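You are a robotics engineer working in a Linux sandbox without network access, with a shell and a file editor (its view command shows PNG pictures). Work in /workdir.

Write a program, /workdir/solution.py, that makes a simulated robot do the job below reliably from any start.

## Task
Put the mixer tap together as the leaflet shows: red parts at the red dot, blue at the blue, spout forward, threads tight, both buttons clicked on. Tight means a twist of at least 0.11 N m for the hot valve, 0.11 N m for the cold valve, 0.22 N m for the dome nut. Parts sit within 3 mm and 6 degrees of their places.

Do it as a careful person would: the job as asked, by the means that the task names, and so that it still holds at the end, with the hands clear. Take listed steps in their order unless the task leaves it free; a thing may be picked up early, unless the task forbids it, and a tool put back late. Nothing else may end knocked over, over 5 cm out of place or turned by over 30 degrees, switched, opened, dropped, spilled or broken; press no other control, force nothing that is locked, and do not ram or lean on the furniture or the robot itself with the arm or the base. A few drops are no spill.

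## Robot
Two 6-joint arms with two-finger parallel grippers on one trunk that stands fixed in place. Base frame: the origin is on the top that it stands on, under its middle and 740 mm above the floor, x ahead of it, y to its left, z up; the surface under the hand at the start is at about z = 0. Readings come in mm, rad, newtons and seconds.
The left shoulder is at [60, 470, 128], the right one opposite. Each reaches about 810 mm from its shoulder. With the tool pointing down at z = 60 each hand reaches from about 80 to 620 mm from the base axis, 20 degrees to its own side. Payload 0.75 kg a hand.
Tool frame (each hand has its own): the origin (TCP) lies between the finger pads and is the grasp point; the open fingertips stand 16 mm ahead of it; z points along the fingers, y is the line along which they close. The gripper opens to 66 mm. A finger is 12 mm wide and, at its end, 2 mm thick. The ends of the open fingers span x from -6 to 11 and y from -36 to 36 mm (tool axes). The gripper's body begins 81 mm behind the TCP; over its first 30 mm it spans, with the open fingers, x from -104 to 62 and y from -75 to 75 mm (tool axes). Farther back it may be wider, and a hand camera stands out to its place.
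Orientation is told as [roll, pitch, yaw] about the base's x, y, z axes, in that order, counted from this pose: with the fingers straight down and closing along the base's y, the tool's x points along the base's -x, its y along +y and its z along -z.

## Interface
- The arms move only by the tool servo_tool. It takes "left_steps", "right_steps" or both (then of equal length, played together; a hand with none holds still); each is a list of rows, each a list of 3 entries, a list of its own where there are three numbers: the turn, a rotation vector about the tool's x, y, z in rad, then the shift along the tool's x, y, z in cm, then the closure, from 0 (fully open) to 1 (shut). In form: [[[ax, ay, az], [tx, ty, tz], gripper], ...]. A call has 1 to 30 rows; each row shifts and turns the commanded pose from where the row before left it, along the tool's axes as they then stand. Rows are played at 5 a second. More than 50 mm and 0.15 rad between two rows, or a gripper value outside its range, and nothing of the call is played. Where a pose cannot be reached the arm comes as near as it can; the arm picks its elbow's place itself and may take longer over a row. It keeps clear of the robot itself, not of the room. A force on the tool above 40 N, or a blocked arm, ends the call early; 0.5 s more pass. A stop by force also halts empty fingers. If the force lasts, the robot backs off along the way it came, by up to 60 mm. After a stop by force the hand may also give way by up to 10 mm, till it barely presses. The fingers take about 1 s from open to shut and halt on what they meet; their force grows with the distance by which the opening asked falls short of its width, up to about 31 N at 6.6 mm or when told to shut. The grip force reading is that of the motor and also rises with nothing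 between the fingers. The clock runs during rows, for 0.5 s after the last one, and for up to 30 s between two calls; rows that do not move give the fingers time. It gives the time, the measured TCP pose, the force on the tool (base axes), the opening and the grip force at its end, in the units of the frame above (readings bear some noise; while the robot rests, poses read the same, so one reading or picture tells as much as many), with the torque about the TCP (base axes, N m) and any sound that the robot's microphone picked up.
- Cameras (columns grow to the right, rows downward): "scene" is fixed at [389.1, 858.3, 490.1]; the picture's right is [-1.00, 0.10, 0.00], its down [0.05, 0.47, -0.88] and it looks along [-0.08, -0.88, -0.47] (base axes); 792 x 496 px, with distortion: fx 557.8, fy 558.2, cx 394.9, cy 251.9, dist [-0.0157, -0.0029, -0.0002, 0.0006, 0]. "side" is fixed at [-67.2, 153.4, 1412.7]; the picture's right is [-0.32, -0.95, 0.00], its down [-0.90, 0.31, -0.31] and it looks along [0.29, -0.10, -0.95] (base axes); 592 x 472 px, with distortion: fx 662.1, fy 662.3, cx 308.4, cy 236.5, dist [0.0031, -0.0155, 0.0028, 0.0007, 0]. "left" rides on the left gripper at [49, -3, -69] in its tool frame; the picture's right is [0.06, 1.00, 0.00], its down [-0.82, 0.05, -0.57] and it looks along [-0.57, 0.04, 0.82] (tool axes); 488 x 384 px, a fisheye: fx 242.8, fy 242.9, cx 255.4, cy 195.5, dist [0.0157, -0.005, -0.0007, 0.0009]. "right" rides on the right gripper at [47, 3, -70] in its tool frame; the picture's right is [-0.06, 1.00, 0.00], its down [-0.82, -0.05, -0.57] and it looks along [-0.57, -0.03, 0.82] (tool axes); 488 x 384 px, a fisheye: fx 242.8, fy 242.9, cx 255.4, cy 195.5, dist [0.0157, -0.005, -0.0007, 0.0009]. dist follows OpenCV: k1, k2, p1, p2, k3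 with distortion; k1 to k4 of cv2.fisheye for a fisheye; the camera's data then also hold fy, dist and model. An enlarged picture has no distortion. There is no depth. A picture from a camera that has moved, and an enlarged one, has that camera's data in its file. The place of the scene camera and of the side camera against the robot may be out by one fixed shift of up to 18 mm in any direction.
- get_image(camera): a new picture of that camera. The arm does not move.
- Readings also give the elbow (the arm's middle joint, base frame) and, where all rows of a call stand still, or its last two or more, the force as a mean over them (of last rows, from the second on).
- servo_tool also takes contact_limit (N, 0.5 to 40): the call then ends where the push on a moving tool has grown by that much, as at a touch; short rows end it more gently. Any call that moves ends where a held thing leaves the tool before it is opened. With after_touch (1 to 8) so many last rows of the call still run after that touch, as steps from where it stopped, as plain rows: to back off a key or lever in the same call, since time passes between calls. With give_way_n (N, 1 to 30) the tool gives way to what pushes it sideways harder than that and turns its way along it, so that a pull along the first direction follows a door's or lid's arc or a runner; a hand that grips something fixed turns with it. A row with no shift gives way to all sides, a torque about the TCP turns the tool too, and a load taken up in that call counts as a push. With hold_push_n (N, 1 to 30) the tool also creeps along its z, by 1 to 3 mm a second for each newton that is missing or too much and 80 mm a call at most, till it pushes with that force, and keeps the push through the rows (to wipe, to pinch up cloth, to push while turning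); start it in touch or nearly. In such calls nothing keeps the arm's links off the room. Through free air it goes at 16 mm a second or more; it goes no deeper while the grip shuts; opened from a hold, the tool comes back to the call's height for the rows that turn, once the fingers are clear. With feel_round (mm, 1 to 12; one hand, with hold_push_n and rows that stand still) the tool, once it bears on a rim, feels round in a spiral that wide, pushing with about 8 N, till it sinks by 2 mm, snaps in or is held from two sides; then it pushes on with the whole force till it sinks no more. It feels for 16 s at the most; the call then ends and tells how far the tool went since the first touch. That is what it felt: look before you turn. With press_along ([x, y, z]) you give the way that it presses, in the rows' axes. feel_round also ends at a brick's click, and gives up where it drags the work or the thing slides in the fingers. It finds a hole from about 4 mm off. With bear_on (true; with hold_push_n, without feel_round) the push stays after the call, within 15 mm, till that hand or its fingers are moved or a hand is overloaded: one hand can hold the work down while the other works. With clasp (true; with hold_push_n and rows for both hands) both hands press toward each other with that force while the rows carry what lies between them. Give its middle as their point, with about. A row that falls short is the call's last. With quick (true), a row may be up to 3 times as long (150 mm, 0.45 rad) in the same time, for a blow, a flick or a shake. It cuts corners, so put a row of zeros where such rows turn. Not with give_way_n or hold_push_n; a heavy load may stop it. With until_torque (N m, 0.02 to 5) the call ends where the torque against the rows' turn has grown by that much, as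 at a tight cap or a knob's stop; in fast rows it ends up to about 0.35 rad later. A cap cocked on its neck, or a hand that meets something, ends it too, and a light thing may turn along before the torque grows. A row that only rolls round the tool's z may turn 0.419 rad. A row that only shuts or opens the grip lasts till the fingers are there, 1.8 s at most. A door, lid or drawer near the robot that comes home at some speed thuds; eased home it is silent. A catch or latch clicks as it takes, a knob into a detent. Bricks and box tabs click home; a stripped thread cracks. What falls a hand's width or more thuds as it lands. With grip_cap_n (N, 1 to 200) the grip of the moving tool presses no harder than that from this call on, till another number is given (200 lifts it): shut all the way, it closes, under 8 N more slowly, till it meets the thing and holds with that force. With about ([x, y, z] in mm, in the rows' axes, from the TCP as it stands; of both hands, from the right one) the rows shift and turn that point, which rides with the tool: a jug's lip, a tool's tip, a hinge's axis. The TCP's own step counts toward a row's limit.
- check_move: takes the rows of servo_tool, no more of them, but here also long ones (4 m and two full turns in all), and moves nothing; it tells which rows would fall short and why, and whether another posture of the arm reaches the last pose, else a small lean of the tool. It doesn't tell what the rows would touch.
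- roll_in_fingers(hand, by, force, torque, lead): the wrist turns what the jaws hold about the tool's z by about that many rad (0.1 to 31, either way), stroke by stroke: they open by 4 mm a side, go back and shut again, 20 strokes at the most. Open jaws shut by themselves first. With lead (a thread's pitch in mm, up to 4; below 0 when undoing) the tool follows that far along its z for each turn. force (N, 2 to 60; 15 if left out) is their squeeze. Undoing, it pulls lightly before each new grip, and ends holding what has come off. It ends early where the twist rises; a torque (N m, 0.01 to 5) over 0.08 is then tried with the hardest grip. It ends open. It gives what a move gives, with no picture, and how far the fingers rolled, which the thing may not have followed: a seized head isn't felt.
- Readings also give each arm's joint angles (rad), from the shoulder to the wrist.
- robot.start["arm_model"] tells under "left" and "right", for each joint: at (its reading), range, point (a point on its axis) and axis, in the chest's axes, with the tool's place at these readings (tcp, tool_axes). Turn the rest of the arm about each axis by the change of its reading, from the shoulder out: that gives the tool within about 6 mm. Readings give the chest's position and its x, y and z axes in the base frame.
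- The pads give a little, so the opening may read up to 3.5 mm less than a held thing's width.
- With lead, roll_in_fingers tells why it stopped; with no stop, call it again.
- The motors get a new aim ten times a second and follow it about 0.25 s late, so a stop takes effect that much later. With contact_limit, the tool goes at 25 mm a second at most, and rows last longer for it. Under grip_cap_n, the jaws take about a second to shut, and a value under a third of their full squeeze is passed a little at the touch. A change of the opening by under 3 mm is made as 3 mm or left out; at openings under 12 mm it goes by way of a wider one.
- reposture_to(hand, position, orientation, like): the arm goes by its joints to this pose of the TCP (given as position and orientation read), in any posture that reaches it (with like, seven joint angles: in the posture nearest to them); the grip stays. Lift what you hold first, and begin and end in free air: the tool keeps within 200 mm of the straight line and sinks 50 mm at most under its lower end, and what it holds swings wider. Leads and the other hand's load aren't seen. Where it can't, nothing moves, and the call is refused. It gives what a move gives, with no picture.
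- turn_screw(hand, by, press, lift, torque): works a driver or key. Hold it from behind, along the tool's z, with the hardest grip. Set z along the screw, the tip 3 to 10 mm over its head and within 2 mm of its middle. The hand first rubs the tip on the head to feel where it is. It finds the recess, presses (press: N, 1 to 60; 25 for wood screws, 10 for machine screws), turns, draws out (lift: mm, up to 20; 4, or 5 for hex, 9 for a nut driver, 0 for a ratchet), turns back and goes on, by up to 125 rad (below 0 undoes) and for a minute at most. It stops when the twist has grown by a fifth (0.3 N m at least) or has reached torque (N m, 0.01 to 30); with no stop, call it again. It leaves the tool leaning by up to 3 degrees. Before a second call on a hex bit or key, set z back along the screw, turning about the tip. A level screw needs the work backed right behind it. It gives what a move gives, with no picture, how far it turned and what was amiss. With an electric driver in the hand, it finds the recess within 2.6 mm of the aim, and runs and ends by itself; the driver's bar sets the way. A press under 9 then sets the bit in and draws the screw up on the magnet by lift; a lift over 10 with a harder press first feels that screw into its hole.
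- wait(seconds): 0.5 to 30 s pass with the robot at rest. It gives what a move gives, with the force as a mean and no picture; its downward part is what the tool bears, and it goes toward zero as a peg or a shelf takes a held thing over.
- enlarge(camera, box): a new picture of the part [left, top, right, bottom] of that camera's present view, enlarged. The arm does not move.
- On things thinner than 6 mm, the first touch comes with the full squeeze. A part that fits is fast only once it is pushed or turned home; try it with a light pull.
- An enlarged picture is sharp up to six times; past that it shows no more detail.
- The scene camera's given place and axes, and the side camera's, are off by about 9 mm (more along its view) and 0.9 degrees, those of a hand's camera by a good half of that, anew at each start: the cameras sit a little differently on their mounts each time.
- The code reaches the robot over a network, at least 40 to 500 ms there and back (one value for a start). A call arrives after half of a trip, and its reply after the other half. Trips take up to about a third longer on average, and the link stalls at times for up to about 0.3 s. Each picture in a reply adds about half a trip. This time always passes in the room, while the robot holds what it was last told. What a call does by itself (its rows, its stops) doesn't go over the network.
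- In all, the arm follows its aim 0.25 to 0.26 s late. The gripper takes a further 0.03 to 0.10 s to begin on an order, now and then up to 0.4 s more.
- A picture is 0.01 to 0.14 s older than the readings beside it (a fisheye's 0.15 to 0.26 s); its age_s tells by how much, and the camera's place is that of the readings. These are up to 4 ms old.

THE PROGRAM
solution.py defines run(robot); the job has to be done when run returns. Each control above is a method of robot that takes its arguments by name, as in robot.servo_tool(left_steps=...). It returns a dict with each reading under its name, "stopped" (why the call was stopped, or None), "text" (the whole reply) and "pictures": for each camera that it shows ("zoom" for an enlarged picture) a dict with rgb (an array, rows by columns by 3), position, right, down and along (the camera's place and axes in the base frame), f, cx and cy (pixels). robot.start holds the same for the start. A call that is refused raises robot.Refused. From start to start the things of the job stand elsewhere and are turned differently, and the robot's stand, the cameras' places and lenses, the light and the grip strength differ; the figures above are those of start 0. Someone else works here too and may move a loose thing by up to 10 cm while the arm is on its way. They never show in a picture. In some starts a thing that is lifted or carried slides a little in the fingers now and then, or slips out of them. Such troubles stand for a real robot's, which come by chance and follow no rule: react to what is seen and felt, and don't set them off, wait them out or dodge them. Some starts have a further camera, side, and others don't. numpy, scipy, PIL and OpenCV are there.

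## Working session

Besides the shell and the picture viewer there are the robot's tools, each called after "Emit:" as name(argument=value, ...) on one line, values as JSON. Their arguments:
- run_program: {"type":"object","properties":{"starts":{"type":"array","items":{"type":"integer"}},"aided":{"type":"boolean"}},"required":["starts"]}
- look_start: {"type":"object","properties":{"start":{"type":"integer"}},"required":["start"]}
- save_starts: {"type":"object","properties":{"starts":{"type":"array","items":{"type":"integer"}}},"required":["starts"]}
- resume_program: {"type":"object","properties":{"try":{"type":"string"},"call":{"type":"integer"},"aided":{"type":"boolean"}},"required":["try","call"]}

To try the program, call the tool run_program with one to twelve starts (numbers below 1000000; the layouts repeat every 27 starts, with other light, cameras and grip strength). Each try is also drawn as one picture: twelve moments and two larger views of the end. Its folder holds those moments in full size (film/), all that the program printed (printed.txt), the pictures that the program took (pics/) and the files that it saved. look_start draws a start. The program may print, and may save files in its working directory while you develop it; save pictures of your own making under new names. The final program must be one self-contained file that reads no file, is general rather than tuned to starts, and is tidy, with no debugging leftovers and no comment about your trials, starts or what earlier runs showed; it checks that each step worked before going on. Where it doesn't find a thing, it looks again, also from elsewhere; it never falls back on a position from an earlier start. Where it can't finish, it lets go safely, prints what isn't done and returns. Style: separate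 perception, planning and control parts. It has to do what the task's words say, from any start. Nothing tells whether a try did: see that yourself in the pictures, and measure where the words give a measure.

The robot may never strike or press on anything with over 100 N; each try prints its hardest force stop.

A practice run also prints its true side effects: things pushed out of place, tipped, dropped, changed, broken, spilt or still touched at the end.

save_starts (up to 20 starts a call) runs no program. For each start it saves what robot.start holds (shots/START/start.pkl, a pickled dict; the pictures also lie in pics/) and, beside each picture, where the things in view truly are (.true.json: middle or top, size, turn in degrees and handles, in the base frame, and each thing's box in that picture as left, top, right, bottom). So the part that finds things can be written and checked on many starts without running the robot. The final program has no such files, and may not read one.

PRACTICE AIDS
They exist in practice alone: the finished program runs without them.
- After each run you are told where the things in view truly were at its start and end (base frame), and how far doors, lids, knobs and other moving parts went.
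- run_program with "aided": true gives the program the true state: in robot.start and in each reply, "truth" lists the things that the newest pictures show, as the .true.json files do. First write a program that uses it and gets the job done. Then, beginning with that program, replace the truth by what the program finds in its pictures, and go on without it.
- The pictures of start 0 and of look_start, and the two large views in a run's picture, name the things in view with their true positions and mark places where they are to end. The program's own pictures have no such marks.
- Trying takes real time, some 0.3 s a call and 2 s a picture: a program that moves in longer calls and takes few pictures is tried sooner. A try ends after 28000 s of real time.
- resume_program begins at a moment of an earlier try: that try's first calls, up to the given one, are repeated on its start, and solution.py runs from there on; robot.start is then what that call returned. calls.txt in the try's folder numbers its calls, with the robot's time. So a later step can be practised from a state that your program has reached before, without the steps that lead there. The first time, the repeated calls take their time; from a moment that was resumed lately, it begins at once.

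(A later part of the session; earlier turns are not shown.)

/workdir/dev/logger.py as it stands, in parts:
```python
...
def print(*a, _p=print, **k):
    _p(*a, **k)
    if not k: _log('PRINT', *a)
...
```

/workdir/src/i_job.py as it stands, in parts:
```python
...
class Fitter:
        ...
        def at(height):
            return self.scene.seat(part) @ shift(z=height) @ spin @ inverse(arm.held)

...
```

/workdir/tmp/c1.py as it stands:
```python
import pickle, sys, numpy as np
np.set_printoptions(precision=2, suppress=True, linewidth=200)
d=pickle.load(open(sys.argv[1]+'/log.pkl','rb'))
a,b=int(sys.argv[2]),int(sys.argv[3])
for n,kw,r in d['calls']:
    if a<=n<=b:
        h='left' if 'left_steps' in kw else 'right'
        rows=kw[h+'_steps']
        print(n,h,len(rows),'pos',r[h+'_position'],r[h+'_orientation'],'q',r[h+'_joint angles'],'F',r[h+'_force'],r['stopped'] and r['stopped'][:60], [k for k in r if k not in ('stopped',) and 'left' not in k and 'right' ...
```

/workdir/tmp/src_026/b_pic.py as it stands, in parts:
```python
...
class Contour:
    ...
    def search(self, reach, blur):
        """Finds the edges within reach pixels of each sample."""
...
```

View /workdir/tmp/m.jpg

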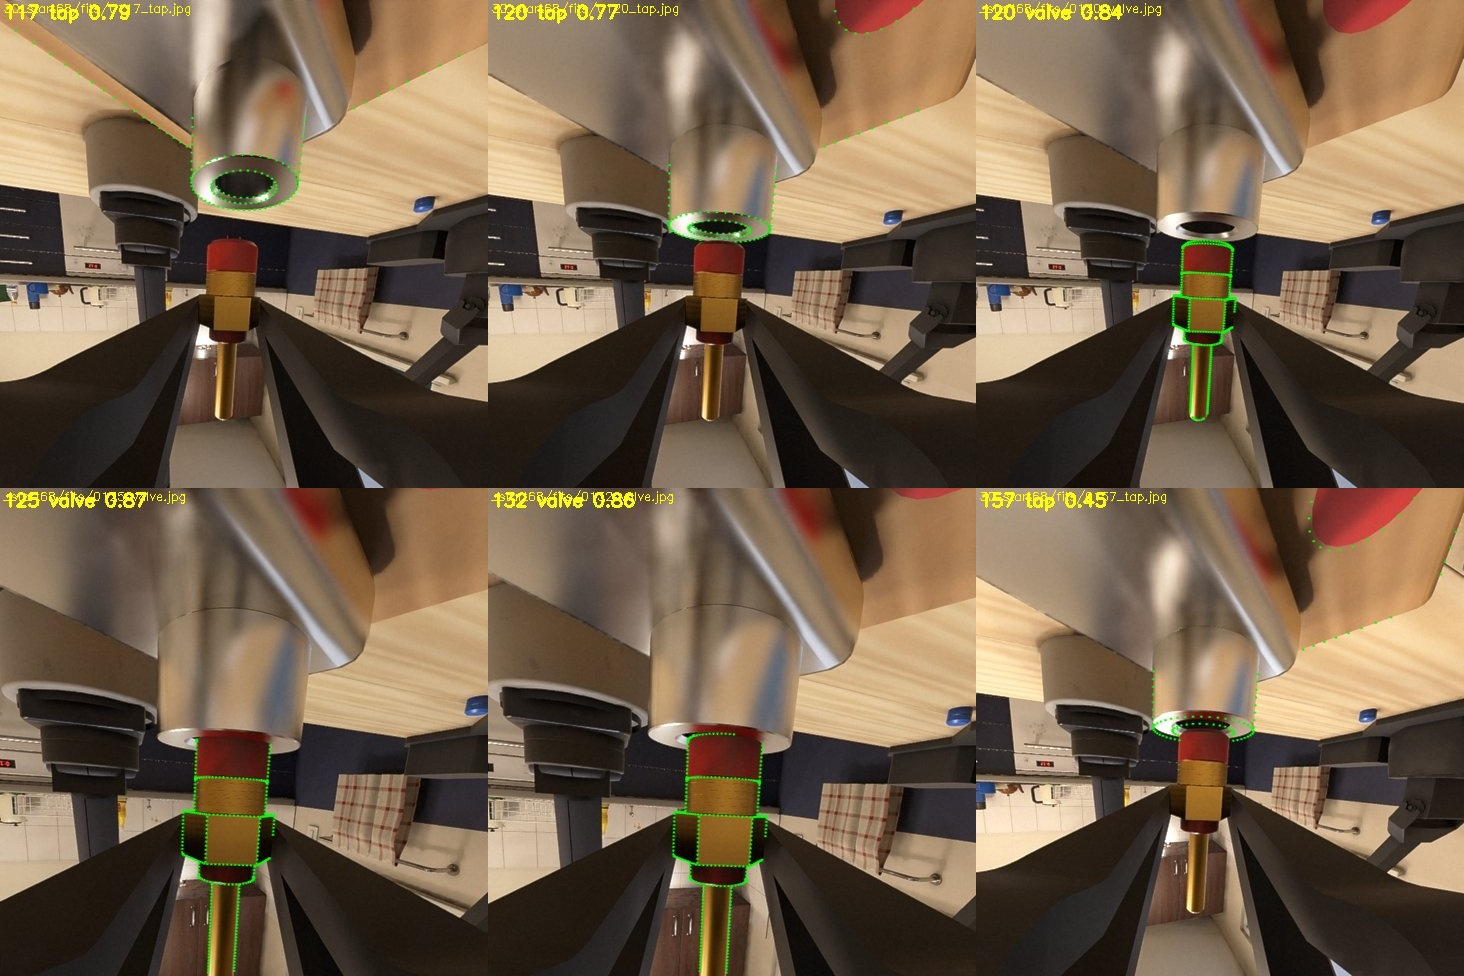

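```bash
cd /workdir; cat > tmp/s1.py <<'E'
import glob,re,collections,sys
S=collections.defaultdict(list)
for f in sorted(glob.glob('runs/*/log.txt')):
    if f[5:8]<sys.argv[1]: continue
    lean=None; cur=None
    for l in open(f):
        m=re.search(r' pick (.*) (left|right) at.* lean (-?\d+)',l)
        if m: lean=int(m[3]); kind=m[1].split()[-1] if 'check' not in m[1] else 'check'
        if '== offer' in l: cur=[0]; S[kind,lean].append(cur)
        elif '==' in l or 'push' in l: cur=None
        if cur and ' trim' in l: cur[0]+=1
for k in sorted(S): print(k,''.join(str(c[0]) for c in S[k]))
E
python tmp/s1.py 025; sed -n 216,262p runs/030_start68/log.txt | grep -v "fit valve" | tail -22 | cut -c1-140; tail -32 runs/030_start68/log.txt | cut -c1-150; grep -B6 -A6 "does not get" runs/030_start70/log.txt | cut -c1-150
```

```text
('button', -20) 811
('button', -10) 11112
('button', 0) 112121121111212121111111
('button', 10) 16
('button', 20) 1181
('button', 35) 14
('check', -55) 2
('check', -10) 151121113
('check', 0) 111111111111
('check', 65) 1111
('handle', -45) 02
('handle', -10) 1011
('handle', 0) 1121111111111111111111111111111111111111111
('handle', 10) 1
('nut', -20) 11
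('nut', -10) 111111111
('nut', 0) 11111111111
('ring', -10) 111111111131
('ring', 0) 1111111111111111111111121112111111112211111111121110121111111
('shroud', -20) 1
('shroud', -10) 11221
('shroud', 0) 2111111111111111111111111111111111111
('spout', -55) 1
('spout', -45) 1
('spout', -10) 11121111
('spout', 0) 1111211111111
('spout', 10) 1
('spout', 55) 1
('valve', -65) 1188611
('valve', -55) 113313111
('valve', -45) 14140
('valve', 35) 012
('valve', 45) 13131
('valve', 55) 11114111211
('valve', 65) 11221111111111111
[291 377s]   in hand l w24.1 F[-2.2, 3.0, -2.4] lie [-2.6  0.2 21. ] tilt 0.9 yaw -135
[294 380s]   trim [0.1 0.4] l w24.1 F[-2.4, 4.5, -1.6] lie [ 0.1  1.  21.4] tilt 0.7 yaw -135
[296 381s]   in hand l w24.1 F[2.0, -1.2, 4.8] lie [ 2.3  0.2 16.2] tilt 2.2 yaw -135
[298 384s]   push 2.0 l w24.1 F[-2.1, 2.4, -1.2] lie [ 3.2 -0.3 17.4] tilt 0.6 yaw -134
[300 386s]   grip 36 l w36.1 F[0.3, -0.5, -0.3]
[302 394s]    sweep l 29 off [ 1.2 -1.6 -2.4  0.3  0.2 -0.2] mrad [-4. 10. -6.  6.  2. -9.]
[304 394s]    tap 0.77 345 [ 1.4 -0.7 -4.2 -0.4  0.1 -0.8] at [203.6  28.3   0.4]
[304 394s]    slide valve 0.16 34 [-0.   0.   0.5 -0.   0.4 -2.9]
[304 394s]   on tap hot valve False
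[304 394s] PRINT Trying again: the hot valve is not in its seat
[304 394s] == recover real 547
[305 396s] ===== install hot valve real 549
[305 396s] == locate hot valve [155.9 -48.4  61.3]
[306 402s]    sweep l 22 off [ 2.  -0.7  1.   0.2 -0.2 -0.2] mrad [ 5.  6. -7. -4. -1.  1.]
[307 407s]    sweep r 24 off [ 1.  -0.8 -3.7 -0.5 -0.3 -0.1] mrad [-0.  4.  7. -6. -2.  2.]
[309 407s]    tap 0.64 465 [ 0.  -1.7 -0.5 -0.4 -0.  -0.4] at [203.6  26.6  -0.1]
[309 407s]    slide valve 0.17 32 [-0.   0.   0.7  0.2 -0.1 21.1]
[309 407s]   on tap hot valve False
[310 412s]    sweep r 20 off [-0.  -1.2  2.2  0.5 -0.4  0. ] mrad [  2. -11.   8.  -5.  -7.  -1.]
[312 416s]    sweep r 11 off [ 1.5 -0.8 -0.7 -0.1  0.1 -0.3] mrad [-4. -2.  5.  2. -2.  1.]
[313 416s] inspect [74.9  5.4 20. ] -> None ['shroud 0.36 81', 'ring 0.25 94', 'valve 0.25 73']
[314 423s]    sweep r 25 off [-0.4  0.7  0.2 -0.1 -0.3 -0.1] mrad [ 7. -4.  2. -3. -3.  8.]
[348 501s]    sweep l 15 off [ 0.  -1.4 -0.1  0.1  0.   0.2] mrad [ 3.  4. -4.  0.  2.  6.]
[350 507s]    sweep l 25 off [ 0.8 -0.9  0.8  0.1 -0.1 -0. ] mrad [ 4.  0. -3. -0. -1.  3.]
[352 513s]    sweep l 27 off [-0.7  0.9  1.1 -0.1  0.2 -0. ] mrad [-2. -3. -0.  4.  4. -2.]
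[354 518s]    sweep l 21 off [-1.1 -0.3 -1.2 -0.4  0.2  0.2] mrad [-4. -3.  6.  7. -1.  1.]
[355 524s]    sweep r 25 off [-1.7 -0.4  1.8  0.1 -0.3  0.1] mrad [ 4. -6.  4. -3. -1.  2.]
[357 528s]    sweep r 15 off [ 0.9 -0.5  0.5  0.3 -0.2 -0.1] mrad [-5. -3.  0.  2. -5. -2.]
[359 534s]    sweep r 25 off [ 0.5  0.  -0.5  0.1 -0.   0.4] mrad [-0.  2. -0.  1. -1. -7.]
[361 540s]    sweep r 27 off [ 1.   0.2 -0.8 -0.  -0.   0. ] mrad [-2.  2. -1.  0. -2. -2.]
[362 540s]   furniture 3 [array([334. , 340.5]), array([ 336.5, -261.8]), array([526.9,  45.2])]
[363 548s]    sweep r 21 off [-0.1 -0.2  1.3  0.  -0.1  0.1] mrad [ 1. -1. -3. -1.  4. -1.]
[364 548s] inspect [ 12.5 -77.6  20. ] -> ('hot valve', array([ 21.1, -60.2,  10.8]), 90) ['valve 0.82 244', 'shroud 0.42 106', 'button 0.44 46']
[364 548s] PRINT Trying again: no hand can take the hot valve to its place
[364 548s] == recover real 744
[365 551s] ===== install hot valve real 746
[365 551s] == locate hot valve [ 21.1 -60.2  10.8]
[366 554s] PRINT Trying again: the right hand does not get to where it was sent
[366 554s] == recover real 748
[367 555s] ===== install hot valve real 750
[367 555s] == locate hot valve [ 21.1 -60.2  10.8]
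[368 561s] PRINT Trying again: the right hand does not get to where it was sent
[368 561s] == recover real 755
[369 563s] ===== install hot valve real 757
[369 563s] == locate hot valve [ 21.1 -60.2  10.8]
[370 569s] PRINT Trying again: the right hand does not get to where it was sent
[370 569s] == recover real 762
[371 571s] ===== install hot valve real 763
[371 571s] == locate hot valve [ 21.1 -60.2  10.8]
[372 577s] PRINT Giving up: the right hand does not get to where it was sent
[372 577s] == recover real 768
[375 586s] PRINT While standing clear: the right hand does not get to where it was sent
[375 586s] PRINT Not done: hot valve, cold valve, check valve, lower glide ring, spout, upper glide ring, dome nut, hot shroud, cold shroud, hot handl
[375 586s] PRINT calls 375 real 777 s
[570 1100s]    sweep r 27 off [ 0.2  0.3 -0.   0.1  0.2 -0. ] mrad [-0.  3. -1.  2.  1. -0.]
[571 1100s]    fit handle 0.37 82 [ 4.2  0.6  8.4  0.2 -0.1 -0.8]
[573 1103s]   trim [ 0.7 -0.1] r w40.0 F[-0.4, -0.9, 2.2]
[575 1106s]   grip 0 r w21.1 F[0.0, 0.5, 5.6]
[575 1106s]   closed off by [-0.5  1.4 -0.5  0.1  0.2 -0.2]
[576 1108s] == set_down  real 1562
[579 1126s] PRINT Trying again: the right hand does not get to where it was sent
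[579 1126s] == recover real 1587
[580 1127s] ===== install cold handle real 1589
[580 1127s] == offer  cold handle real 1589
[581 1128s] PRINT Trying again: the right hand does not get to where it was sent
[581 1128s] == recover real 1590
[582 1129s] ===== install cold handle real 1591
[582 1129s] == offer  cold handle real 1591
[583 1135s]    sweep r 26 off [-1.7 -1.  -6.8 -0.5 -0.1  0.4] mrad [ 4.  5. 15. -5. -9.  7.]
[585 1135s]    tap 0.67 723 [ 0.7  0.2 -0.8 -1.   0.1 -0.9] at [224.1  -5.4   1.2]
[585 1135s]    fit handle 0.69 133 [ 1.1  1.  -5.3  1.3 -2.1 -1.3]
```

```bash
cd /workdir; python tmp/c1.py runs/030_start68 361 375 | cut -c1-170; echo; grep -n "" runs/030_start70/log.txt | sed -n '/install cold handle/,/install hot button/p' | cut -c1-150 | head -40; python tmp/c1.py runs/030_start70 576 583 | cut -c1-170; sed -n 95,153p src/e_kin.py
```

```text
361 right 27 pos [397.1, -128.4, 266.4] [-0.367, -0.056, 1.553] q [0.897, 0.241, 0.0, 1.171, -0.258, 1.463, -0.653] F [-5.2, -6.7, -3.5] None []
363 right 21 pos [0.0, -125.4, 193.5] [-0.313, 0.251, -3.131] q [1.93, -0.171, 0.0, 1.93, -0.361, 1.185, -1.157] F [-2.9, 5.9, 2.4] None []
365 right 2 pos [-0.5, -125.6, 193.9] [-0.316, 0.251, -3.13] q [1.932, -0.175, 0.0, 1.932, -0.363, 1.183, -1.157] F [0.2, -0.1, 0.6] None []
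366 right 20 pos [15.0, -97.9, 242.1] [-0.204, 0.11, 2.426] q [1.813, 0.023, 0.0, 1.515, -0.23, 1.574, -0.628] F [1.3, -5.9, -3.3] None []
367 right 6 pos [11.8, -113.9, 186.0] [-0.328, 0.157, -3.077] q [1.82, -0.178, 0.0, 1.955, -0.236, 1.077, -1.332] F [-1.5, 5.5, 1.4] None []
368 right 26 pos [14.9, -98.1, 240.1] [-0.203, 0.105, 2.421] q [1.81, 0.021, 0.0, 1.524, -0.225, 1.566, -0.625] F [1.6, -5.3, -4.4] None []
369 right 6 pos [12.2, -113.2, 185.1] [-0.327, 0.15, -3.073] q [1.813, -0.175, 0.0, 1.953, -0.225, 1.073, -1.342] F [-2.1, 6.1, 1.7] None []
370 right 26 pos [14.6, -98.6, 240.0] [-0.201, 0.106, 2.424] q [1.812, 0.021, 0.0, 1.524, -0.225, 1.567, -0.627] F [1.3, -6.2, -3.2] None []
371 right 6 pos [12.6, -113.2, 184.7] [-0.328, 0.155, -3.072] q [1.815, -0.176, 0.0, 1.957, -0.23, 1.072, -1.342] F [-1.6, 6.8, 1.8] None []
372 right 26 pos [16.1, -98.6, 240.2] [-0.2, 0.105, 2.422] q [1.808, 0.019, 0.0, 1.525, -0.223, 1.567, -0.628] F [1.3, -6.1, -3.3] None []
373 right 6 pos [12.8, -113.1, 185.2] [-0.329, 0.155, -3.072] q [1.813, -0.176, 0.0, 1.955, -0.23, 1.073, -1.342] F [-1.5, 6.1, 1.3] None []
374 right 30 pos [408.1, -148.1, 225.9] [-0.068, -0.173, 1.134] q [0.745, 0.272, 0.0, 1.229, 0.0, 1.457, -0.382] F [-6.8, -6.3, -4.1] None []
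375 right 4 pos [426.6, -182.7, 230.5] [-0.006, -0.134, 0.787] q [0.66, 0.281, 0.0, 1.194, 0.012, 1.534, -0.127] F [-5.7, -4.1, -3.0] None []

463:[568 1087s] ===== install cold handle real 1544
464:[568 1087s]  pick cold handle right at [ 159.6 -357.4    6.2] tilt 1 hold (14, 6) lean -45 open 40
465:[569 1094s]    sweep l 21 off [-0.1 -1.6 -0.1 -0.2  0.1 -0.3] mrad [ 5.  1. -0.  3.  0.  1.]
466:[570 1100s]    sweep r 27 off [ 0.2  0.3 -0.   0.1  0.2 -0. ] mrad [-0.  3. -1.  2.  1. -0.]
467:[571 1100s]    fit handle 0.37 82 [ 4.2  0.6  8.4  0.2 -0.1 -0.8]
468:[573 1103s]   trim [ 0.7 -0.1] r w40.0 F[-0.4, -0.9, 2.2]
469:[575 1106s]   grip 0 r w21.1 F[0.0, 0.5, 5.6]
470:[575 1106s]   closed off by [-0.5  1.4 -0.5  0.1  0.2 -0.2]
471:[576 1108s] == set_down  real 1562
472:[579 1126s] PRINT Trying again: the right hand does not get to where it was sent
473:[579 1126s] == recover real 1587
474:[580 1127s] ===== install cold handle real 1589
475:[580 1127s] == offer  cold handle real 1589
476:[581 1128s] PRINT Trying again: the right hand does not get to where it was sent
477:[581 1128s] == recover real 1590
478:[582 1129s] ===== install cold handle real 1591
479:[582 1129s] == offer  cold handle real 1591
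480:[583 1135s]    sweep r 26 off [-1.7 -1.  -6.8 -0.5 -0.1  0.4] mrad [ 4.  5. 15. -5. -9.  7.]
481:[585 1135s]    tap 0.67 723 [ 0.7  0.2 -0.8 -1.   0.1 -0.9] at [224.1  -5.4   1.2]
482:[585 1135s]    fit handle 0.69 133 [ 1.1  1.  -5.3  1.3 -2.1 -1.3]
483:[585 1135s]   in hand r w21.1 F[-1.8, 9.2, -0.4] lie [-4.8  0.6 35.8] tilt 2.9 yaw -90
484:[588 1138s]    tap 0.67 700 [ 0.1 -0.   0.1 -0.   0.1 -0. ] at [224.2  -5.4   1.3]
485:[588 1138s]    fit handle 0.71 139 [-0.4  0.1  0.1 -0.2 -0.1 -0. ]
486:[588 1138s]   in hand r w21.1 F[0.4, -8.4, -2.0] lie [-1.1  1.4 33.3] tilt 0.3 yaw -90
487:[593 1144s]   trim [ 0.6 -0.4] r w21.1 F[0.3, -1.8, -0.7] lie [ 0.1  0.7 33.8] tilt 0.2 yaw -90
488:[595 1146s]    fit handle 0.73 137 [-0.1 -0.7 -0.1 -2.2  3.6  0.2]
489:[595 1146s]   in hand r w21.1 F[-2.6, -2.4, 10.8] lie [ 0.9  0.1 24.8] tilt 3.5 yaw -89
490:[598 1148s]    tap 0.67 694 [-0.3 -0.2  0.3 -0.  -0.   0. ] at [224.   -5.6   1.6]
491:[598 1148s]    fit handle 0.71 131 [ 0.7  0.3  0.1 -0.2  0.1  0.4]
492:[598 1148s]   in hand r w21.1 F[-0.4, 7.9, -2.2] lie [ 2.3 -1.5 31.1] tilt 0.5 yaw -89
493:[600 1151s]   trim [0.6 0.1] r w21.1 F[-0.7, 7.4, -1.6] lie [-0.3  0.5 29.7] tilt 0.8 yaw -90
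494:[602 1153s]    fit handle 0.74 139 [-0.8 -0.2 -0.1  0.1  0.1  0.2]
495:[602 1153s]   in hand r w21.1 F[0.7, 1.3, 1.6] lie [-0.5  0.6 19. ] tilt 0.7 yaw -90
496:[604 1156s]   push 4.0 r w21.1 F[0.8, -0.6, 5.0] lie [-0.2  0.5 -0.5] tilt 0.3 yaw -89
497:[605 1158s]   push 8.0 r w21.1 F[0.7, 3.0, 11.6] lie [-0.2  0.4 -0.5] tilt 0.2 yaw -89
498:[606 1159s]   push 12.0 r w21.1 F[-0.2, 2.6, 15.3] lie [-0.1  0.4 -0.4] tilt 0.3 yaw -89
499:[608 1162s]   grip 36 r w36.3 F[-1.1, 4.9, -1.5]
500:[610 1168s]    sweep r 19 off [-2.  -0.4 -3.1 -0.1 -0.4  0.2] mrad [ 8. -1. 11. -9. -9.  6.]
501:[612 1168s]    tap 0.62 523 [-0.6  1.5 -0.4  0.4 -0.1 -0.2] at [223.3  -4.1   1.2]
502:[612 1168s]    slide handle 0.62 147 [-0.3  0.  -1.   0.4 -2.1 -0.5]
576 right 5 pos [177.6, -354.1, 71.6] [-0.058, -0.768, 2.571] q [0.138, -0.119, 0.0, 2.501, 0.527, 1.384, -2.683] F [-0.3, 0.0, -4.1] None []
577 right 30 pos [259.2, -272.8, 318.6] [0.222, -0.285, 1.991] q [0.564, -0.136, 0.0, 1.464, 0.335, 1.981, -1.351] F [-3.8, -3.1, -3.6] None []
578 right 30 pos [174.1, 58.6, 323.7] [-0.206, -0.53, 1.075] q [1.503, 0.469, 0.0, 0.675, -0.401, 1.587, 0.393] F [-0.4, -11.7, -5.9] None []
579 right 19 pos [89.8, 182.8, 165.3] [0.025, -0.794, 0.758] q [1.698, 0.796, 0.0, 0.74, -0.665, 1.143, 1.068] F [0.0, 2.8, 2.6] None []
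580 right 4 pos [89.6, 176.5, 247.0] [0.016, -0.82, 0.756] q [1.707, 0.908, 0.0, 0.26, -0.632, 1.435, 0.853] F [0.7, -5.8, -1.3] None []
581 right 27 pos [90.0, 175.7, 247.9] [0.014, -0.819, 0.756] q [1.707, 0.915, 0.0, 0.244, -0.632, 1.447, 0.848] F [0.6, -2.1, -1.1] None []
582 right 5 pos [89.6, 175.7, 247.9] [0.014, -0.819, 0.756] q [1.707, 0.911, 0.0, 0.25, -0.632, 1.445, 0.85] F [1.1, -2.1, -1.5] None []
583 right 26 pos [131.2, 14.3, 168.9] [0.019, -0.76, 0.492] q [1.686, 0.251, 0.0, 1.623, -0.801, 1.075, 1.513] F [-1.8, 9.2, -0.4] None []
        """The last joint's angle at this pose, counted the way that tightens a screw."""
        return self.joints_for(pose)[5] * self.signs[5]

    def ease(self, joints):
        """How far (rad) these joints are from their stops, a stretched elbow and a straight wrist."""
        room = np.minimum(joints - self.limits[:, 0], self.limits[:, 1] - joints)
        return min(room.min() - 0.04, joints[2] + self.errors[2] - self.crook - 0.25, joints[4] - 0.3,
                   2.2 - abs(joints[3]))


class Calibration:
    """Fits both arms' errors and the place of the tap body to all that the hands' cameras saw of it."""

    def __init__(self, models, body):
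        self.models = models
        self.places = [np.array([body[0, 3], body[1, 3], heading(body[:3, 0])])]  # more, if it is moved meanwhile
        self.sights = []

    @staticmethod
    def body_at(place):
        return frame(about_z(place[2]), (place[0], place[1], 0))

    @property
    def body(self):
        return self.body_at(self.places[-1])

    def add(self, model, camera, fit, joints=None):
        """Notes a fit of the body or, without joints, one of the hand's own fingers."""
        known = sum(sight[0] is model and sight[1] is not None for sight in self.sights)
        if joints is not None and norm((fit.pose - self.body)[:2, 3]) > (60, 30, 18)[min(known, 2)]:
            self.places.append(np.array([fit.pose[0, 3], fit.pose[1, 3], heading(fit.pose[:3, 0])]))
        axes = np.kron(np.eye(2), camera[:3, :3])
        floor = firmness(0.3, 0.3) if joints is None else firmness(0.7, 0.25)
        spread = np.linalg.inv(axes.T @ fit.information @ axes + firmness(100, 60)) + np.linalg.inv(floor)
        weight = np.linalg.cholesky(np.linalg.inv(spread)).T
        self.sights.append((model, joints, len(self.places) - 1, inverse(camera) @ fit.pose, weight))

    def _residuals(self, values):
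        for k, model in enumerate(self.models):
            model.errors = values[15 * k:15 * k + 15]
        self.places = list(values[15 * len(self.models):].reshape(-1, 3))
        rows = [model.errors / model.SPREAD for model in self.models]
        for model, joints, place, seen, weight in self.sights:
            expected = (inverse(model.mount()) if joints is None
                        else inverse(model.camera(joints)) @ self.body_at(self.places[place]))
            rows.append(weight @ difference(expected, seen))
        return np.concatenate(rows)

    def solve(self):
        values = np.concatenate([model.errors for model in self.models] + self.places)
        fixed = 15 * len(self.models)
        for _ in range(3):
            residuals = self._residuals(values)
            rates = np.column_stack([self._residuals(values + step) - residuals
                                     for step in 1e-5 * np.eye(len(values))]) / 1e-5
            misfits = (residuals[fixed:].reshape(-1, 6) ** 2).mean(1)
            weighted = rates.T * np.r_[np.ones(fixed), np.repeat(1 / (1 + misfits / 4), 6)]
            values = values - np.linalg.solve(weighted @ rates + 1e-6 * np.eye(len(values)), weighted @ residuals)
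        return np.sqrt((self._residuals(values)[fixed:].reshape(-1, 6) ** 2).mean(1))
```

```bash
cd /workdir; grep -n "" runs/030_start74/log.txt | sed -n '/install hot button/,/install cold button/p' | grep -v "fit button\|   tap " | cut -c1-150 | head -70
```

```text
516:[629 1281s] ===== install hot button real 1747
517:[629 1281s]  pick hot button left at [191.6 327.5   0.3] tilt 1 hold (8.5, 2.5) lean 20 open 34
518:[630 1289s]    sweep l 21 off [-0.5 -0.  -0.3 -0.1  0.2  0.2] mrad [-1.  1.  1.  3. -0. -1.]
520:[632 1291s]   trim [0.6 0.3] l w33.8 F[-0.2, -0.8, 2.8]
521:[634 1294s]   grip 0 l w16.7 F[1.0, 0.4, 4.7]
522:[634 1294s]   closed off by [-0.5 -0.  -1.   0.2  0.2 -0.1]
523:[635 1296s] == offer  hot button real 1760
524:[637 1306s]    sweep l 39 off [-0.4  0.9  3.1 -0.1 -0.1 -0.2] mrad [-0. -6.  0. -0.  4. -3.]
527:[639 1306s]   in hand l w16.7 F[-3.8, 8.1, -1.4] lie [-2.6  1.8 30.3] tilt 0.4 yaw 15
530:[642 1310s]   in hand l w16.7 F[7.1, -12.6, 2.3] lie [-0.3  0.9  8.1] tilt 0.3 yaw 15
531:[643 1312s]   trim [-0.5 -0. ] l w16.7 F[0.9, -3.0, -2.1] lie [ 0.  -0.5  8.7] tilt 0.2 yaw 15
533:[645 1314s]   in hand l w16.7 F[4.0, -6.9, 5.7] lie [-0.5 -0.8  3.9] tilt 0.8 yaw 15
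536:[648 1317s]   in hand l w16.7 F[-5.6, 9.6, -3.5] lie [ 1.9 -2.4 17.8] tilt 0.5 yaw 15
537:[649 1320s]   trim [-0.1  0.3] l w16.7 F[-4.7, 8.6, -1.9] lie [-0.3 -0.1 18.7] tilt 0.1 yaw 15
539:[651 1322s]   in hand l w16.7 F[3.4, -5.0, 8.5] lie [-2.3  0.8  6.7] tilt 3.4 yaw 15
542:[654 1324s]   in hand l w16.7 F[-6.2, 10.6, -1.7] lie [-0.5 -0.4 14.4] tilt 2.3 yaw 15
543:[656 1329s]   trim [0.4 0.2] l w16.7 F[-6.6, 9.5, -2.6] lie [-0.2 -1.  14.5] tilt 2.6 yaw 15
545:[658 1331s]   in hand l w16.7 F[4.1, -5.3, 9.3] lie [-0.5 -1.   4.3] tilt 1.8 yaw 15
548:[661 1334s]   in hand l w16.7 F[0.4, -1.4, -3.6] lie [1.9 1.7 6.1] tilt 1.1 yaw 15
549:[664 1339s]   trim [-0.1  0.2] l w16.7 F[0.2, -1.8, -2.8] lie [1.  0.6 8.2] tilt 0.6 yaw 15
551:[666 1341s]   in hand l w16.7 F[5.4, -7.3, 7.1] lie [-0.4 -0.9  4.6] tilt 0.2 yaw 15
554:[669 1343s]   in hand l w16.7 F[0.2, 1.0, -3.9] lie [-1.9 -0.2 16.6] tilt 0.8 yaw 14
555:[671 1347s]   trim [ 0.3 -0.4] l w16.7 F[-1.8, 1.8, -4.5] lie [-0.9  0.9 18.1] tilt 0.9 yaw 14
557:[673 1350s]   in hand l w16.7 F[3.7, -6.4, 7.2] lie [-1.6  0.3  5.4] tilt 0.9 yaw 14
560:[676 1352s]   in hand l w16.7 F[-5.7, 9.5, -2.6] lie [ 0.2 -1.4 17.3] tilt 0.3 yaw 15
561:[678 1356s]   trim [0.1 0.4] l w16.7 F[-3.2, 6.0, -2.2] lie [ 0.8 -0.7 16.4] tilt 0.4 yaw 15
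563:[680 1358s]   in hand l w16.7 F[-0.3, 2.9, 14.5] lie [-0.3 -1.6  4.8] tilt 0.6 yaw 15
566:[683 1360s]   in hand l w16.7 F[0.0, -0.6, -2.6] lie [-2.  -1.7 11.2] tilt 0.6 yaw 15
567:[688 1368s]   trim [ 0.8 -0.2] l w16.7 F[0.2, -0.7, -4.4] lie [ 0.2  2.1 13.9] tilt 1.0 yaw 14
569:[690 1370s]   in hand l w16.7 F[3.2, -5.2, 7.9] lie [-0.1  2.8  6.6] tilt 1.2 yaw 15
572:[693 1372s]   in hand l w16.7 F[-4.2, 6.9, -2.2] lie [ 0.8  1.5 12.5] tilt 0.7 yaw 15
573:[694 1376s]   trim [0.1 0.1] l w16.7 F[-1.1, 3.0, 1.4] lie [-1.4 -0.6 16.1] tilt 1.0 yaw 15
575:[696 1378s]   in hand l w16.7 F[1.0, -1.1, 11.2] lie [-0.2  0.3  4.5] tilt 11.3 yaw 17
576:[696 1378s] PRINT Trying again: the hot button does not go on
577:[696 1378s] == recover real 1934
578:[698 1382s] ===== install hot button real 1944
579:[698 1382s] == offer  hot button real 1944
580:[700 1394s]    sweep l 49 off [-0.  -0.8 -4.1  0.4  0.1  0. ] mrad [ 0.  9. -4.  0.  1. -0.]
583:[702 1394s]   in hand l w16.7 F[4.5, -15.5, 2.7] lie [ 2.1 -0.1 23.5] tilt 1.5 yaw 120
586:[705 1397s]   in hand l w16.7 F[4.3, -14.2, 1.8] lie [ 0.9 -1.  11.9] tilt 1.0 yaw 119
587:[708 1402s]   trim [-0.1 -0.5] l w16.7 F[-0.5, -1.3, -1.3] lie [ 0.5 -0.1 12.4] tilt 1.3 yaw 119
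589:[710 1404s]   in hand l w16.7 F[1.0, -4.2, 4.8] lie [ 0.7 -0.2  1. ] tilt 2.0 yaw 120
590:[711 1407s]   push 4.0 l w16.7 F[1.1, -7.1, 8.8] lie [ 0.9 -0.5  0.7] tilt 2.3 yaw 120
591:[712 1409s]   push 8.0 l w16.7 F[1.0, 0.1, 5.2] lie [ 1.3 -0.2  0.6] tilt 2.4 yaw 119
592:[713 1410s] HEARD snap
593:[713 1410s]   push 12.0 l w16.7 F[2.8, -9.5, 15.0] lie [ 0.8 -0.3 -0.5] tilt 2.4 yaw 119
594:[715 1413s]   grip 30 l w29.6 F[0.2, -1.4, -1.4]
595:[717 1420s]    sweep l 20 off [-0.   0.8 -2.4  0.1  0.1 -0.2] mrad [-2. -2. 10.  5. -6. -7.]
597:[719 1420s]    slide button 0.86 107 [ 0.1  0.   0.5 -0.3  0.5 -0.9]
598:[719 1420s]   on tap hot button [ 0.  -0.1  0.5] tilt 0.6 yaw 119
599:[719 1420s] ===== install cold button real 2021
```

```bash
cd /workdir && wc -l src/*.py && cat src/i_job.py
```

```text
   289 src/a_geom.py
   217 src/b_pic.py
   177 src/c_models.py
   226 src/d_find.py
   153 src/e_kin.py
   457 src/f_plan.py
   204 src/g_arm.py
   272 src/h_look.py
   346 src/i_job.py
  2341 total
# ======================================================================================
# Control: the job
# ======================================================================================


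class Fitter:
    """Puts the tap together, checking each step and trying it again if it did not work."""

    ATTEMPTS = 8
    PECKS = [np.zeros(3), np.zeros(3), *(1.4 * level(k * 2.1 + k // 3) for k in range(6))]
    WRIST_BACK, WRIST_ON = -2.45, 2.7

    def __init__(self, robot):
        self.troubles = (Trouble, robot.Refused)
        self.crew = Crew(robot)
        self.scene, self.eyes = self.crew.scene, Lookout(self.crew)
        self.planner = Planner(self.scene, self.crew.arms)

    def run(self):
        try:
            self.persist(self.eyes.calibrate)
            self.persist(self.eyes.survey)
            self.persist(self.draw_in)
            for part in self.scene.parts:
                self.persist(self.install, part)
                if part.kind is NUT:
                    self.persist(self.aim_spout)
            self.persist(self.aim_spout)
        except self.troubles as trouble:
            print(f"Giving up: {trouble}")
        self.stand_clear()
        left = [part.name for part in self.scene.parts if not part.done]
        print("Not done: " + ", ".join(left) if left else "The tap is put together.")

    def persist(self, step, *arguments):
        for attempt in range(self.ATTEMPTS):
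            try:
                if attempt:
                    self.recover()
                return step(*arguments)
            except self.troubles as trouble:
                if attempt == self.ATTEMPTS - 1:
                    raise
                print(f"Trying again: {trouble}")

    def recover(self):
        """Notes what has been dropped, and takes the hands off the work."""
        for arm in self.crew.arms:
            if arm in self.crew.parked:
                continue
            arm.relax()
            if arm.part and not GRIPS[arm.part.kind].fits(arm.opening):
                arm.part.last, arm.part = arm.load[:3, 3], None
            if arm.part:
                self.lift(arm)
            elif arm.pose[2, 3] < 185:
                arm.grip(arm.opening + 10 if arm.closure == 1 else arm.opening)
                arm.move(backed(arm.pose, STANDOFF))
        if self.scene.lost and not self.holder():
            self.eyes.find_body(self.eyes.body_views())
        elif self.scene.lost:
            self.set_down(self.holder())
            self.eyes.find_body(self.eyes.body_views())

    def stand_clear(self):
        for step in (self.recover, lambda: self.holder() and self.set_down(self.holder()),
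                     *(lambda arm=arm: self.crew.park(arm) for arm in self.crew.arms)):
            try:
                step()
            except self.troubles as trouble:
                print(f"While standing clear: {trouble}")

    def holder(self):
        return next((arm for arm in self.crew.arms if arm.part), None)

    # ---- taking and letting go

    def approach(self, arm, tool, grasp, standoff=STANDOFF):
        arm.spread(grasp.opening)
        self.crew.travel(arm, backed(tool, standoff))

    def close_on(self, arm, tool, grip):
        arm.move(backed(tool, 18))
        arm.trim(EZ * 18, tool[:3, 3], 0.8, 3)
        arm.move(tool, 8, learn=False)
        short = (tool - arm.pose)[:3, 3] @ tool[:3, 2]
        if 1.2 < short < 8:
            arm.move(backed(tool, -short), 8, learn=False)
        if norm((tool - arm.pose)[:3, 3]) > 6:
            raise Trouble("the fingers do not get round it")
        arm.grip(0)
        if not grip.fits(arm.opening):
            raise Trouble("the fingers did not close on it")

    def let_go(self, arm, grip, distance=STANDOFF):
        arm.relax()
        if arm.part:
            arm.part.pose, arm.part = arm.load, None
        arm.grip(grip.width + 12)
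        arm.move(backed(arm.pose, distance), 10)

    def lift(self, arm):
        """Raises the held part off the ground, or off the tap."""
        lie = self.scene.lie(arm.part, arm.load)
        rise = arm.part.clear + 12 - lie[2, 3] if norm(lie[:2, 3]) < 25 else min(35, 110 - arm.load[2, 3])
        if rise > 0:
            arm.move(moved(arm.pose, EZ * rise), 8)

    def pick(self, arm, part, grasp):
        planned = self.scene.settle(part.kind, part.pose, 4)
        self.planner.failed.append(planned @ grasp.pose)
        self.approach(arm, planned @ grasp.pose, grasp)
        self.eyes.see(arm, part)
        pose = self.scene.settle(part.kind, part.pose, 4)
        change = difference(planned, pose)
        if norm(change[:3]) > 10 or norm(change[3:]) > 0.2:
            raise Trouble(f"the {part.name} lies otherwise than was planned for")
        pose, obstacles = moved(part.pose, (pose - part.pose)[:3, 3] / 2), self.scene.obstacles(part)
        tool = pose @ grasp.pose
        as_planned = frame(planned @ grasp.pose, tool[:3, 3])
        if crowding(obstacles, grasp.opening, tool) > crowding(obstacles, grasp.opening, as_planned) + 1:
            tool = as_planned
        self.close_on(arm, tool, GRIPS[part.kind])
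        arm.part, arm.held, part.pose = part, inverse(arm.pose) @ part.pose, None
        arm.held[1, 3] -= apply(arm.held, EZ * grasp.hold[0])[1]
        self.lift(arm)
        self.planner.failed.pop()

    def set_down(self, arm):
        part, rests = arm.part, self.planner.rests(arm.part, arm.load[:3, 3])
        _, pose = self.planner.setting_down(arm, part, arm.held, rests, self.scene.obstacles(part))
        if pose is None:
            raise Trouble(f"there is no room to set the {part.name} down")
        self.crew.travel(arm, moved(pose @ inverse(arm.held), EZ * 30))
        self.eyes.in_hand(arm, arm.look() if part.kind is SPOUT else arm.look(apply(arm.load, part.kind.centre), 50))
        arm.move(moved(pose @ inverse(arm.held), EZ * 8), 8)
        arm.move(moved(pose @ inverse(arm.held), EZ * -4), 4, learn=False)
        self.let_go(arm, GRIPS[part.kind])

    def fetch(self, part):
        """Takes the part, or one like it, in a grip that can mount it; sets it down otherwise first if none can."""
        for _ in range(4):
            alike = [other for other in self.scene.loose() if other.sort == part.sort and other.pose is not None]
            if not alike:
                self.eyes.locate(part)
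                alike = [part]
            options = [(*self.planner.mounting(part, other.pose, self.scene.obstacles(other), {}), other)
                       for other in ([part] if self.within(part, 25, np.inf, np.pi) else alike)]
            cost, choice, source = min(options, key=lambda option: option[0])
            part.pose, source.pose = source.pose, part.pose
            part.last, source.last = source.last, part.last
            staged_cost, staged = self.planner.staging(part) if cost > 10 else (np.inf, None)
            if cost < staged_cost + 3:
                self.pick(choice[0], part, choice[1])
                return choice[0]
            if staged is None:
                break
            self.pick(staged[0], part, staged[1])
            self.set_down(staged[0])
            self.eyes.see(staged[0], part)
        part.pose, part.last = None, part.pose[:3, 3]
        raise Trouble(f"no hand can take the {part.name} to its place")

    # ---- mounting

    def draw_in(self):
        """Slides the bare body to where both hands reach it well."""
        for _ in range(4):
            goal = self.planner.body_goal()
            _, choice = self.planner.dragging(goal)
            if choice is None or norm((goal - self.scene.body)[:3, 3]) < 20:
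                return
            arm, grasp = choice
            self.approach(arm, self.scene.body @ grasp.pose, grasp, 85)
            self.eyes.tap(arm, apply(self.scene.body, EZ * 90), 60)
            self.close_on(arm, self.scene.body @ grasp.pose, BAR_GRIP)
            held = inverse(arm.pose) @ self.scene.body
            self.scene.lost = True
            arm.drag((goal - self.scene.body)[:3, 3])
            self.scene.body = flat(arm.pose @ held)
            self.let_go(arm, BAR_GRIP, 100)
            self.eyes.find_body(self.eyes.body_views())

    def install(self, part):
        """Takes a part on from wherever it has got to."""
        if self.within(part, 25, np.inf, np.pi):
            self.eyes.on_tap(part, afresh=True)
        if not (self.started(part) or self.seated(part)):
            clicks = self.crew.clicks
            self.offer(self.holder() or self.fetch(part), part)
            part.home = part.kind is BUTTON and self.crew.clicks > clicks
            self.eyes.on_tap(part)
        if self.started(part) and not (part.home and self.seated(part)):
            (self.screw if part.torque else self.click)(part)
            part.home = True
            self.eyes.on_tap(part)
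        if not self.seated(part):
            raise Trouble(f"the {part.name} is not in its seat")
        yaw = heading(self.scene.lie(part, part.pose)[:3, 0])
        part.mounted, part.pose, part.done = part.seat @ turn(EZ * yaw), None, True

    def within(self, part, aside, above, tilt):
        """Whether a part that has been let go is this near its seat."""
        if part.pose is None:
            return False
        lie = self.scene.lie(part, part.pose)
        return norm(lie[:2, 3]) < aside and lie[2, 3] < above and tilt_of(lie) <= tilt

    def seated(self, part):
        return self.within(part, 2.5, 4.0 if part.kind is RING else 2.6, 0.1)

    def started(self, part):
        """Whether a part that has to be turned or clicked home stands ready for that."""
        return bool(part.torque or part.kind is BUTTON) and self.within(part, 4, part.entry - 2, 0.15)

    def offer(self, arm, part):
        """Brings the held part over its seat, finds the way in, lets it down and lets go."""
        _, pose = self.planner.seating(arm, part, arm.held, self.scene.obstacles(part))
        if pose is None:
            self.set_down(arm)
            raise Trouble(f"the {part.name} has to be taken otherwise")
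        spin = frame(self.scene.lie(part, pose))

        def at(height):
            return self.scene.seat(part) @ shift(z=height) @ spin @ inverse(arm.held)

        self.crew.travel(arm, at(part.clear + 20))
        self.eyes.over_tap(arm)
        for offset in self.PECKS:
            arm.move(at(part.clear + 6), 8)
            if part.clear > part.entry:
                arm.move(at(part.entry + 5), 6)
            self.eyes.over_tap(arm)
            seat = self.scene.seat(part)
            arm.trim(apply(arm.held, part.mouth), apply(seat, part.mouth + EZ * part.entry) + offset)
            depth = self.scene.lie(part, arm.load)[2, 3] - part.entry + 11
            arm.move(moved(arm.pose, -depth * seat[:3, 2]), 3, learn=False)
            self.eyes.in_hand(arm, arm.look() if part.kind is SPOUT else arm.look(apply(arm.load, EZ * 12), 45))
            lie = self.scene.lie(part, arm.load)
            if lie[2, 3] < part.entry - 3.5 and tilt_of(lie) < 0.15:
                break
        else:
            raise Trouble(f"the {part.name} does not go on")
        if lie[2, 3] > 4:
            arm.move(at(4 if part.torque else -1), 5, learn=False)
        self.press(arm, part.force, arm.held[:3, 3])
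        self.let_go(arm, GRIPS[part.kind], max(STANDOFF, part.clear + 5))

    def press(self, arm, most, point):
        """Presses down ever harder, till there is a click."""
        clicks = arm.clicks
        for force in np.arange(min(4, most), most + 1, 4):
            if arm.push(-EZ * force, point) or arm.clicks > clicks:
                break

    def click(self, part):
        """Presses a button home with the tips of the shut fingers."""
        _, choice = self.planner.take(part.kind.shape, self.scene.seat(part), PRESSING_GRIP.from_above,
                                      self.scene.obstacles(part))
        if choice is None:
            raise Trouble(f"no hand reaches the {part.name} from above")
        arm, grasp = choice
        self.approach(arm, self.scene.seat(part) @ grasp.pose, grasp)
        self.eyes.tap(arm, part.pose[:3, 3], 58, part, part.pose)
        tool = self.scene.seat(part) @ grasp.pose
        arm.spread(0)
        arm.move(moved(tool, EZ * 5), 6)
        arm.trim(EZ * TIP, apply(tool, EZ * TIP))
        arm.move(moved(tool, EZ * -3), 3, learn=False)
        self.press(arm, 34, EZ * TIP)
        arm.relax()
        arm.move(backed(arm.pose, STANDOFF))

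    def screw(self, part):
        """Turns a part home from above, stroke by stroke, till its twist is reached."""
        grip, seat = TURNING_GRIPS[part.kind], self.scene.seat(part)
        lie = self.scene.lie(part, part.pose)
        part.pose = seat @ frame(about_z(heading(lie[:3, 0])), EZ * lie[2, 3])
        _, choice = self.planner.take(part.kind.shape, part.pose, grip.from_above, self.scene.obstacles(part), rise=55)
        if choice is None:
            raise Trouble(f"no hand reaches the {part.name} from above")
        arm, grasp = choice

        def start():
            tools = [part.pose @ grasp.pose for grasp in grip.from_above]
            return min(tools, key=lambda tool: abs(arm.model.wrist_for(tool) - self.WRIST_BACK))

        self.approach(arm, start(), grasp, 55)
        self.eyes.turned(arm, part)
        arm.move(backed(start(), 8))
        for stroke in range(10):
            arm.roll(arm.model.wrist_for(start()) - arm.wrist)
            self.eyes.turned(arm, part)
            tool = start()
            arm.move(tool, 8)
            arm.trim(np.zeros(3), tool[:3, 3])
            arm.grip(0)
            if not grip.fits(arm.opening):
                raise Trouble(f"the fingers did not close on the {part.name}")
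            held = inverse(arm.pose) @ part.pose
            arm.push(-2 * EZ)
            far = self.scene.lie(part, part.pose)[2, 3] > 4.5
            tight = (arm.roll(self.WRIST_ON - arm.wrist, 0.3 if far else 0.1, until_torque=part.torque / 2)
                     and self.tighten(arm, part.torque))
            part.pose = arm.pose @ held
            arm.relax()
            arm.grip(grip.width + 14)
            if tight:
                return arm.move(backed(arm.pose, 55))
        raise Trouble(f"the {part.name} does not come tight")

    def tighten(self, arm, torque):
        for _ in range(30):
            if arm.wrist > 3.0 or arm.roll(0.015):
                break
            if arm.twist > torque:
                return True
        return False

    def aim_spout(self):
        """Swings the spout by its outlet till it points forward."""
        spout = next(part for part in self.scene.parts if part.kind is SPOUT)
        spout.done = False
        for _ in range(4):
            error = self.eyes.spout_heading(spout)
            if abs(error) < 0.045:
                spout.done = True
                return
            pose = self.scene.where(spout)
            _, choice = self.planner.take(SPOUT.shape, pose, OUTLET_GRIP.from_above, self.scene.obstacles(spout),
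                                          lambda arm, grasp: approach_cost(arm.model, self.scene.seat(spout) @ grasp.pose))
            if choice is None:
                raise Trouble("no hand reaches the spout")
            arm, grasp = choice
            self.approach(arm, pose @ grasp.pose, grasp)
            self.close_on(arm, pose @ grasp.pose, OUTLET_GRIP)
            held = inverse(arm.pose) @ pose
            steps = int(abs(error) / 0.04) + 1
            for k in range(steps):
                arm.move(pose @ turn(-EZ * error * (k + 1) / steps) @ inverse(held), 4, learn=False)
            self.let_go(arm, OUTLET_GRIP)
        raise Trouble("the spout does not stay forward")


def run(robot):
    Fitter(robot).run()
```

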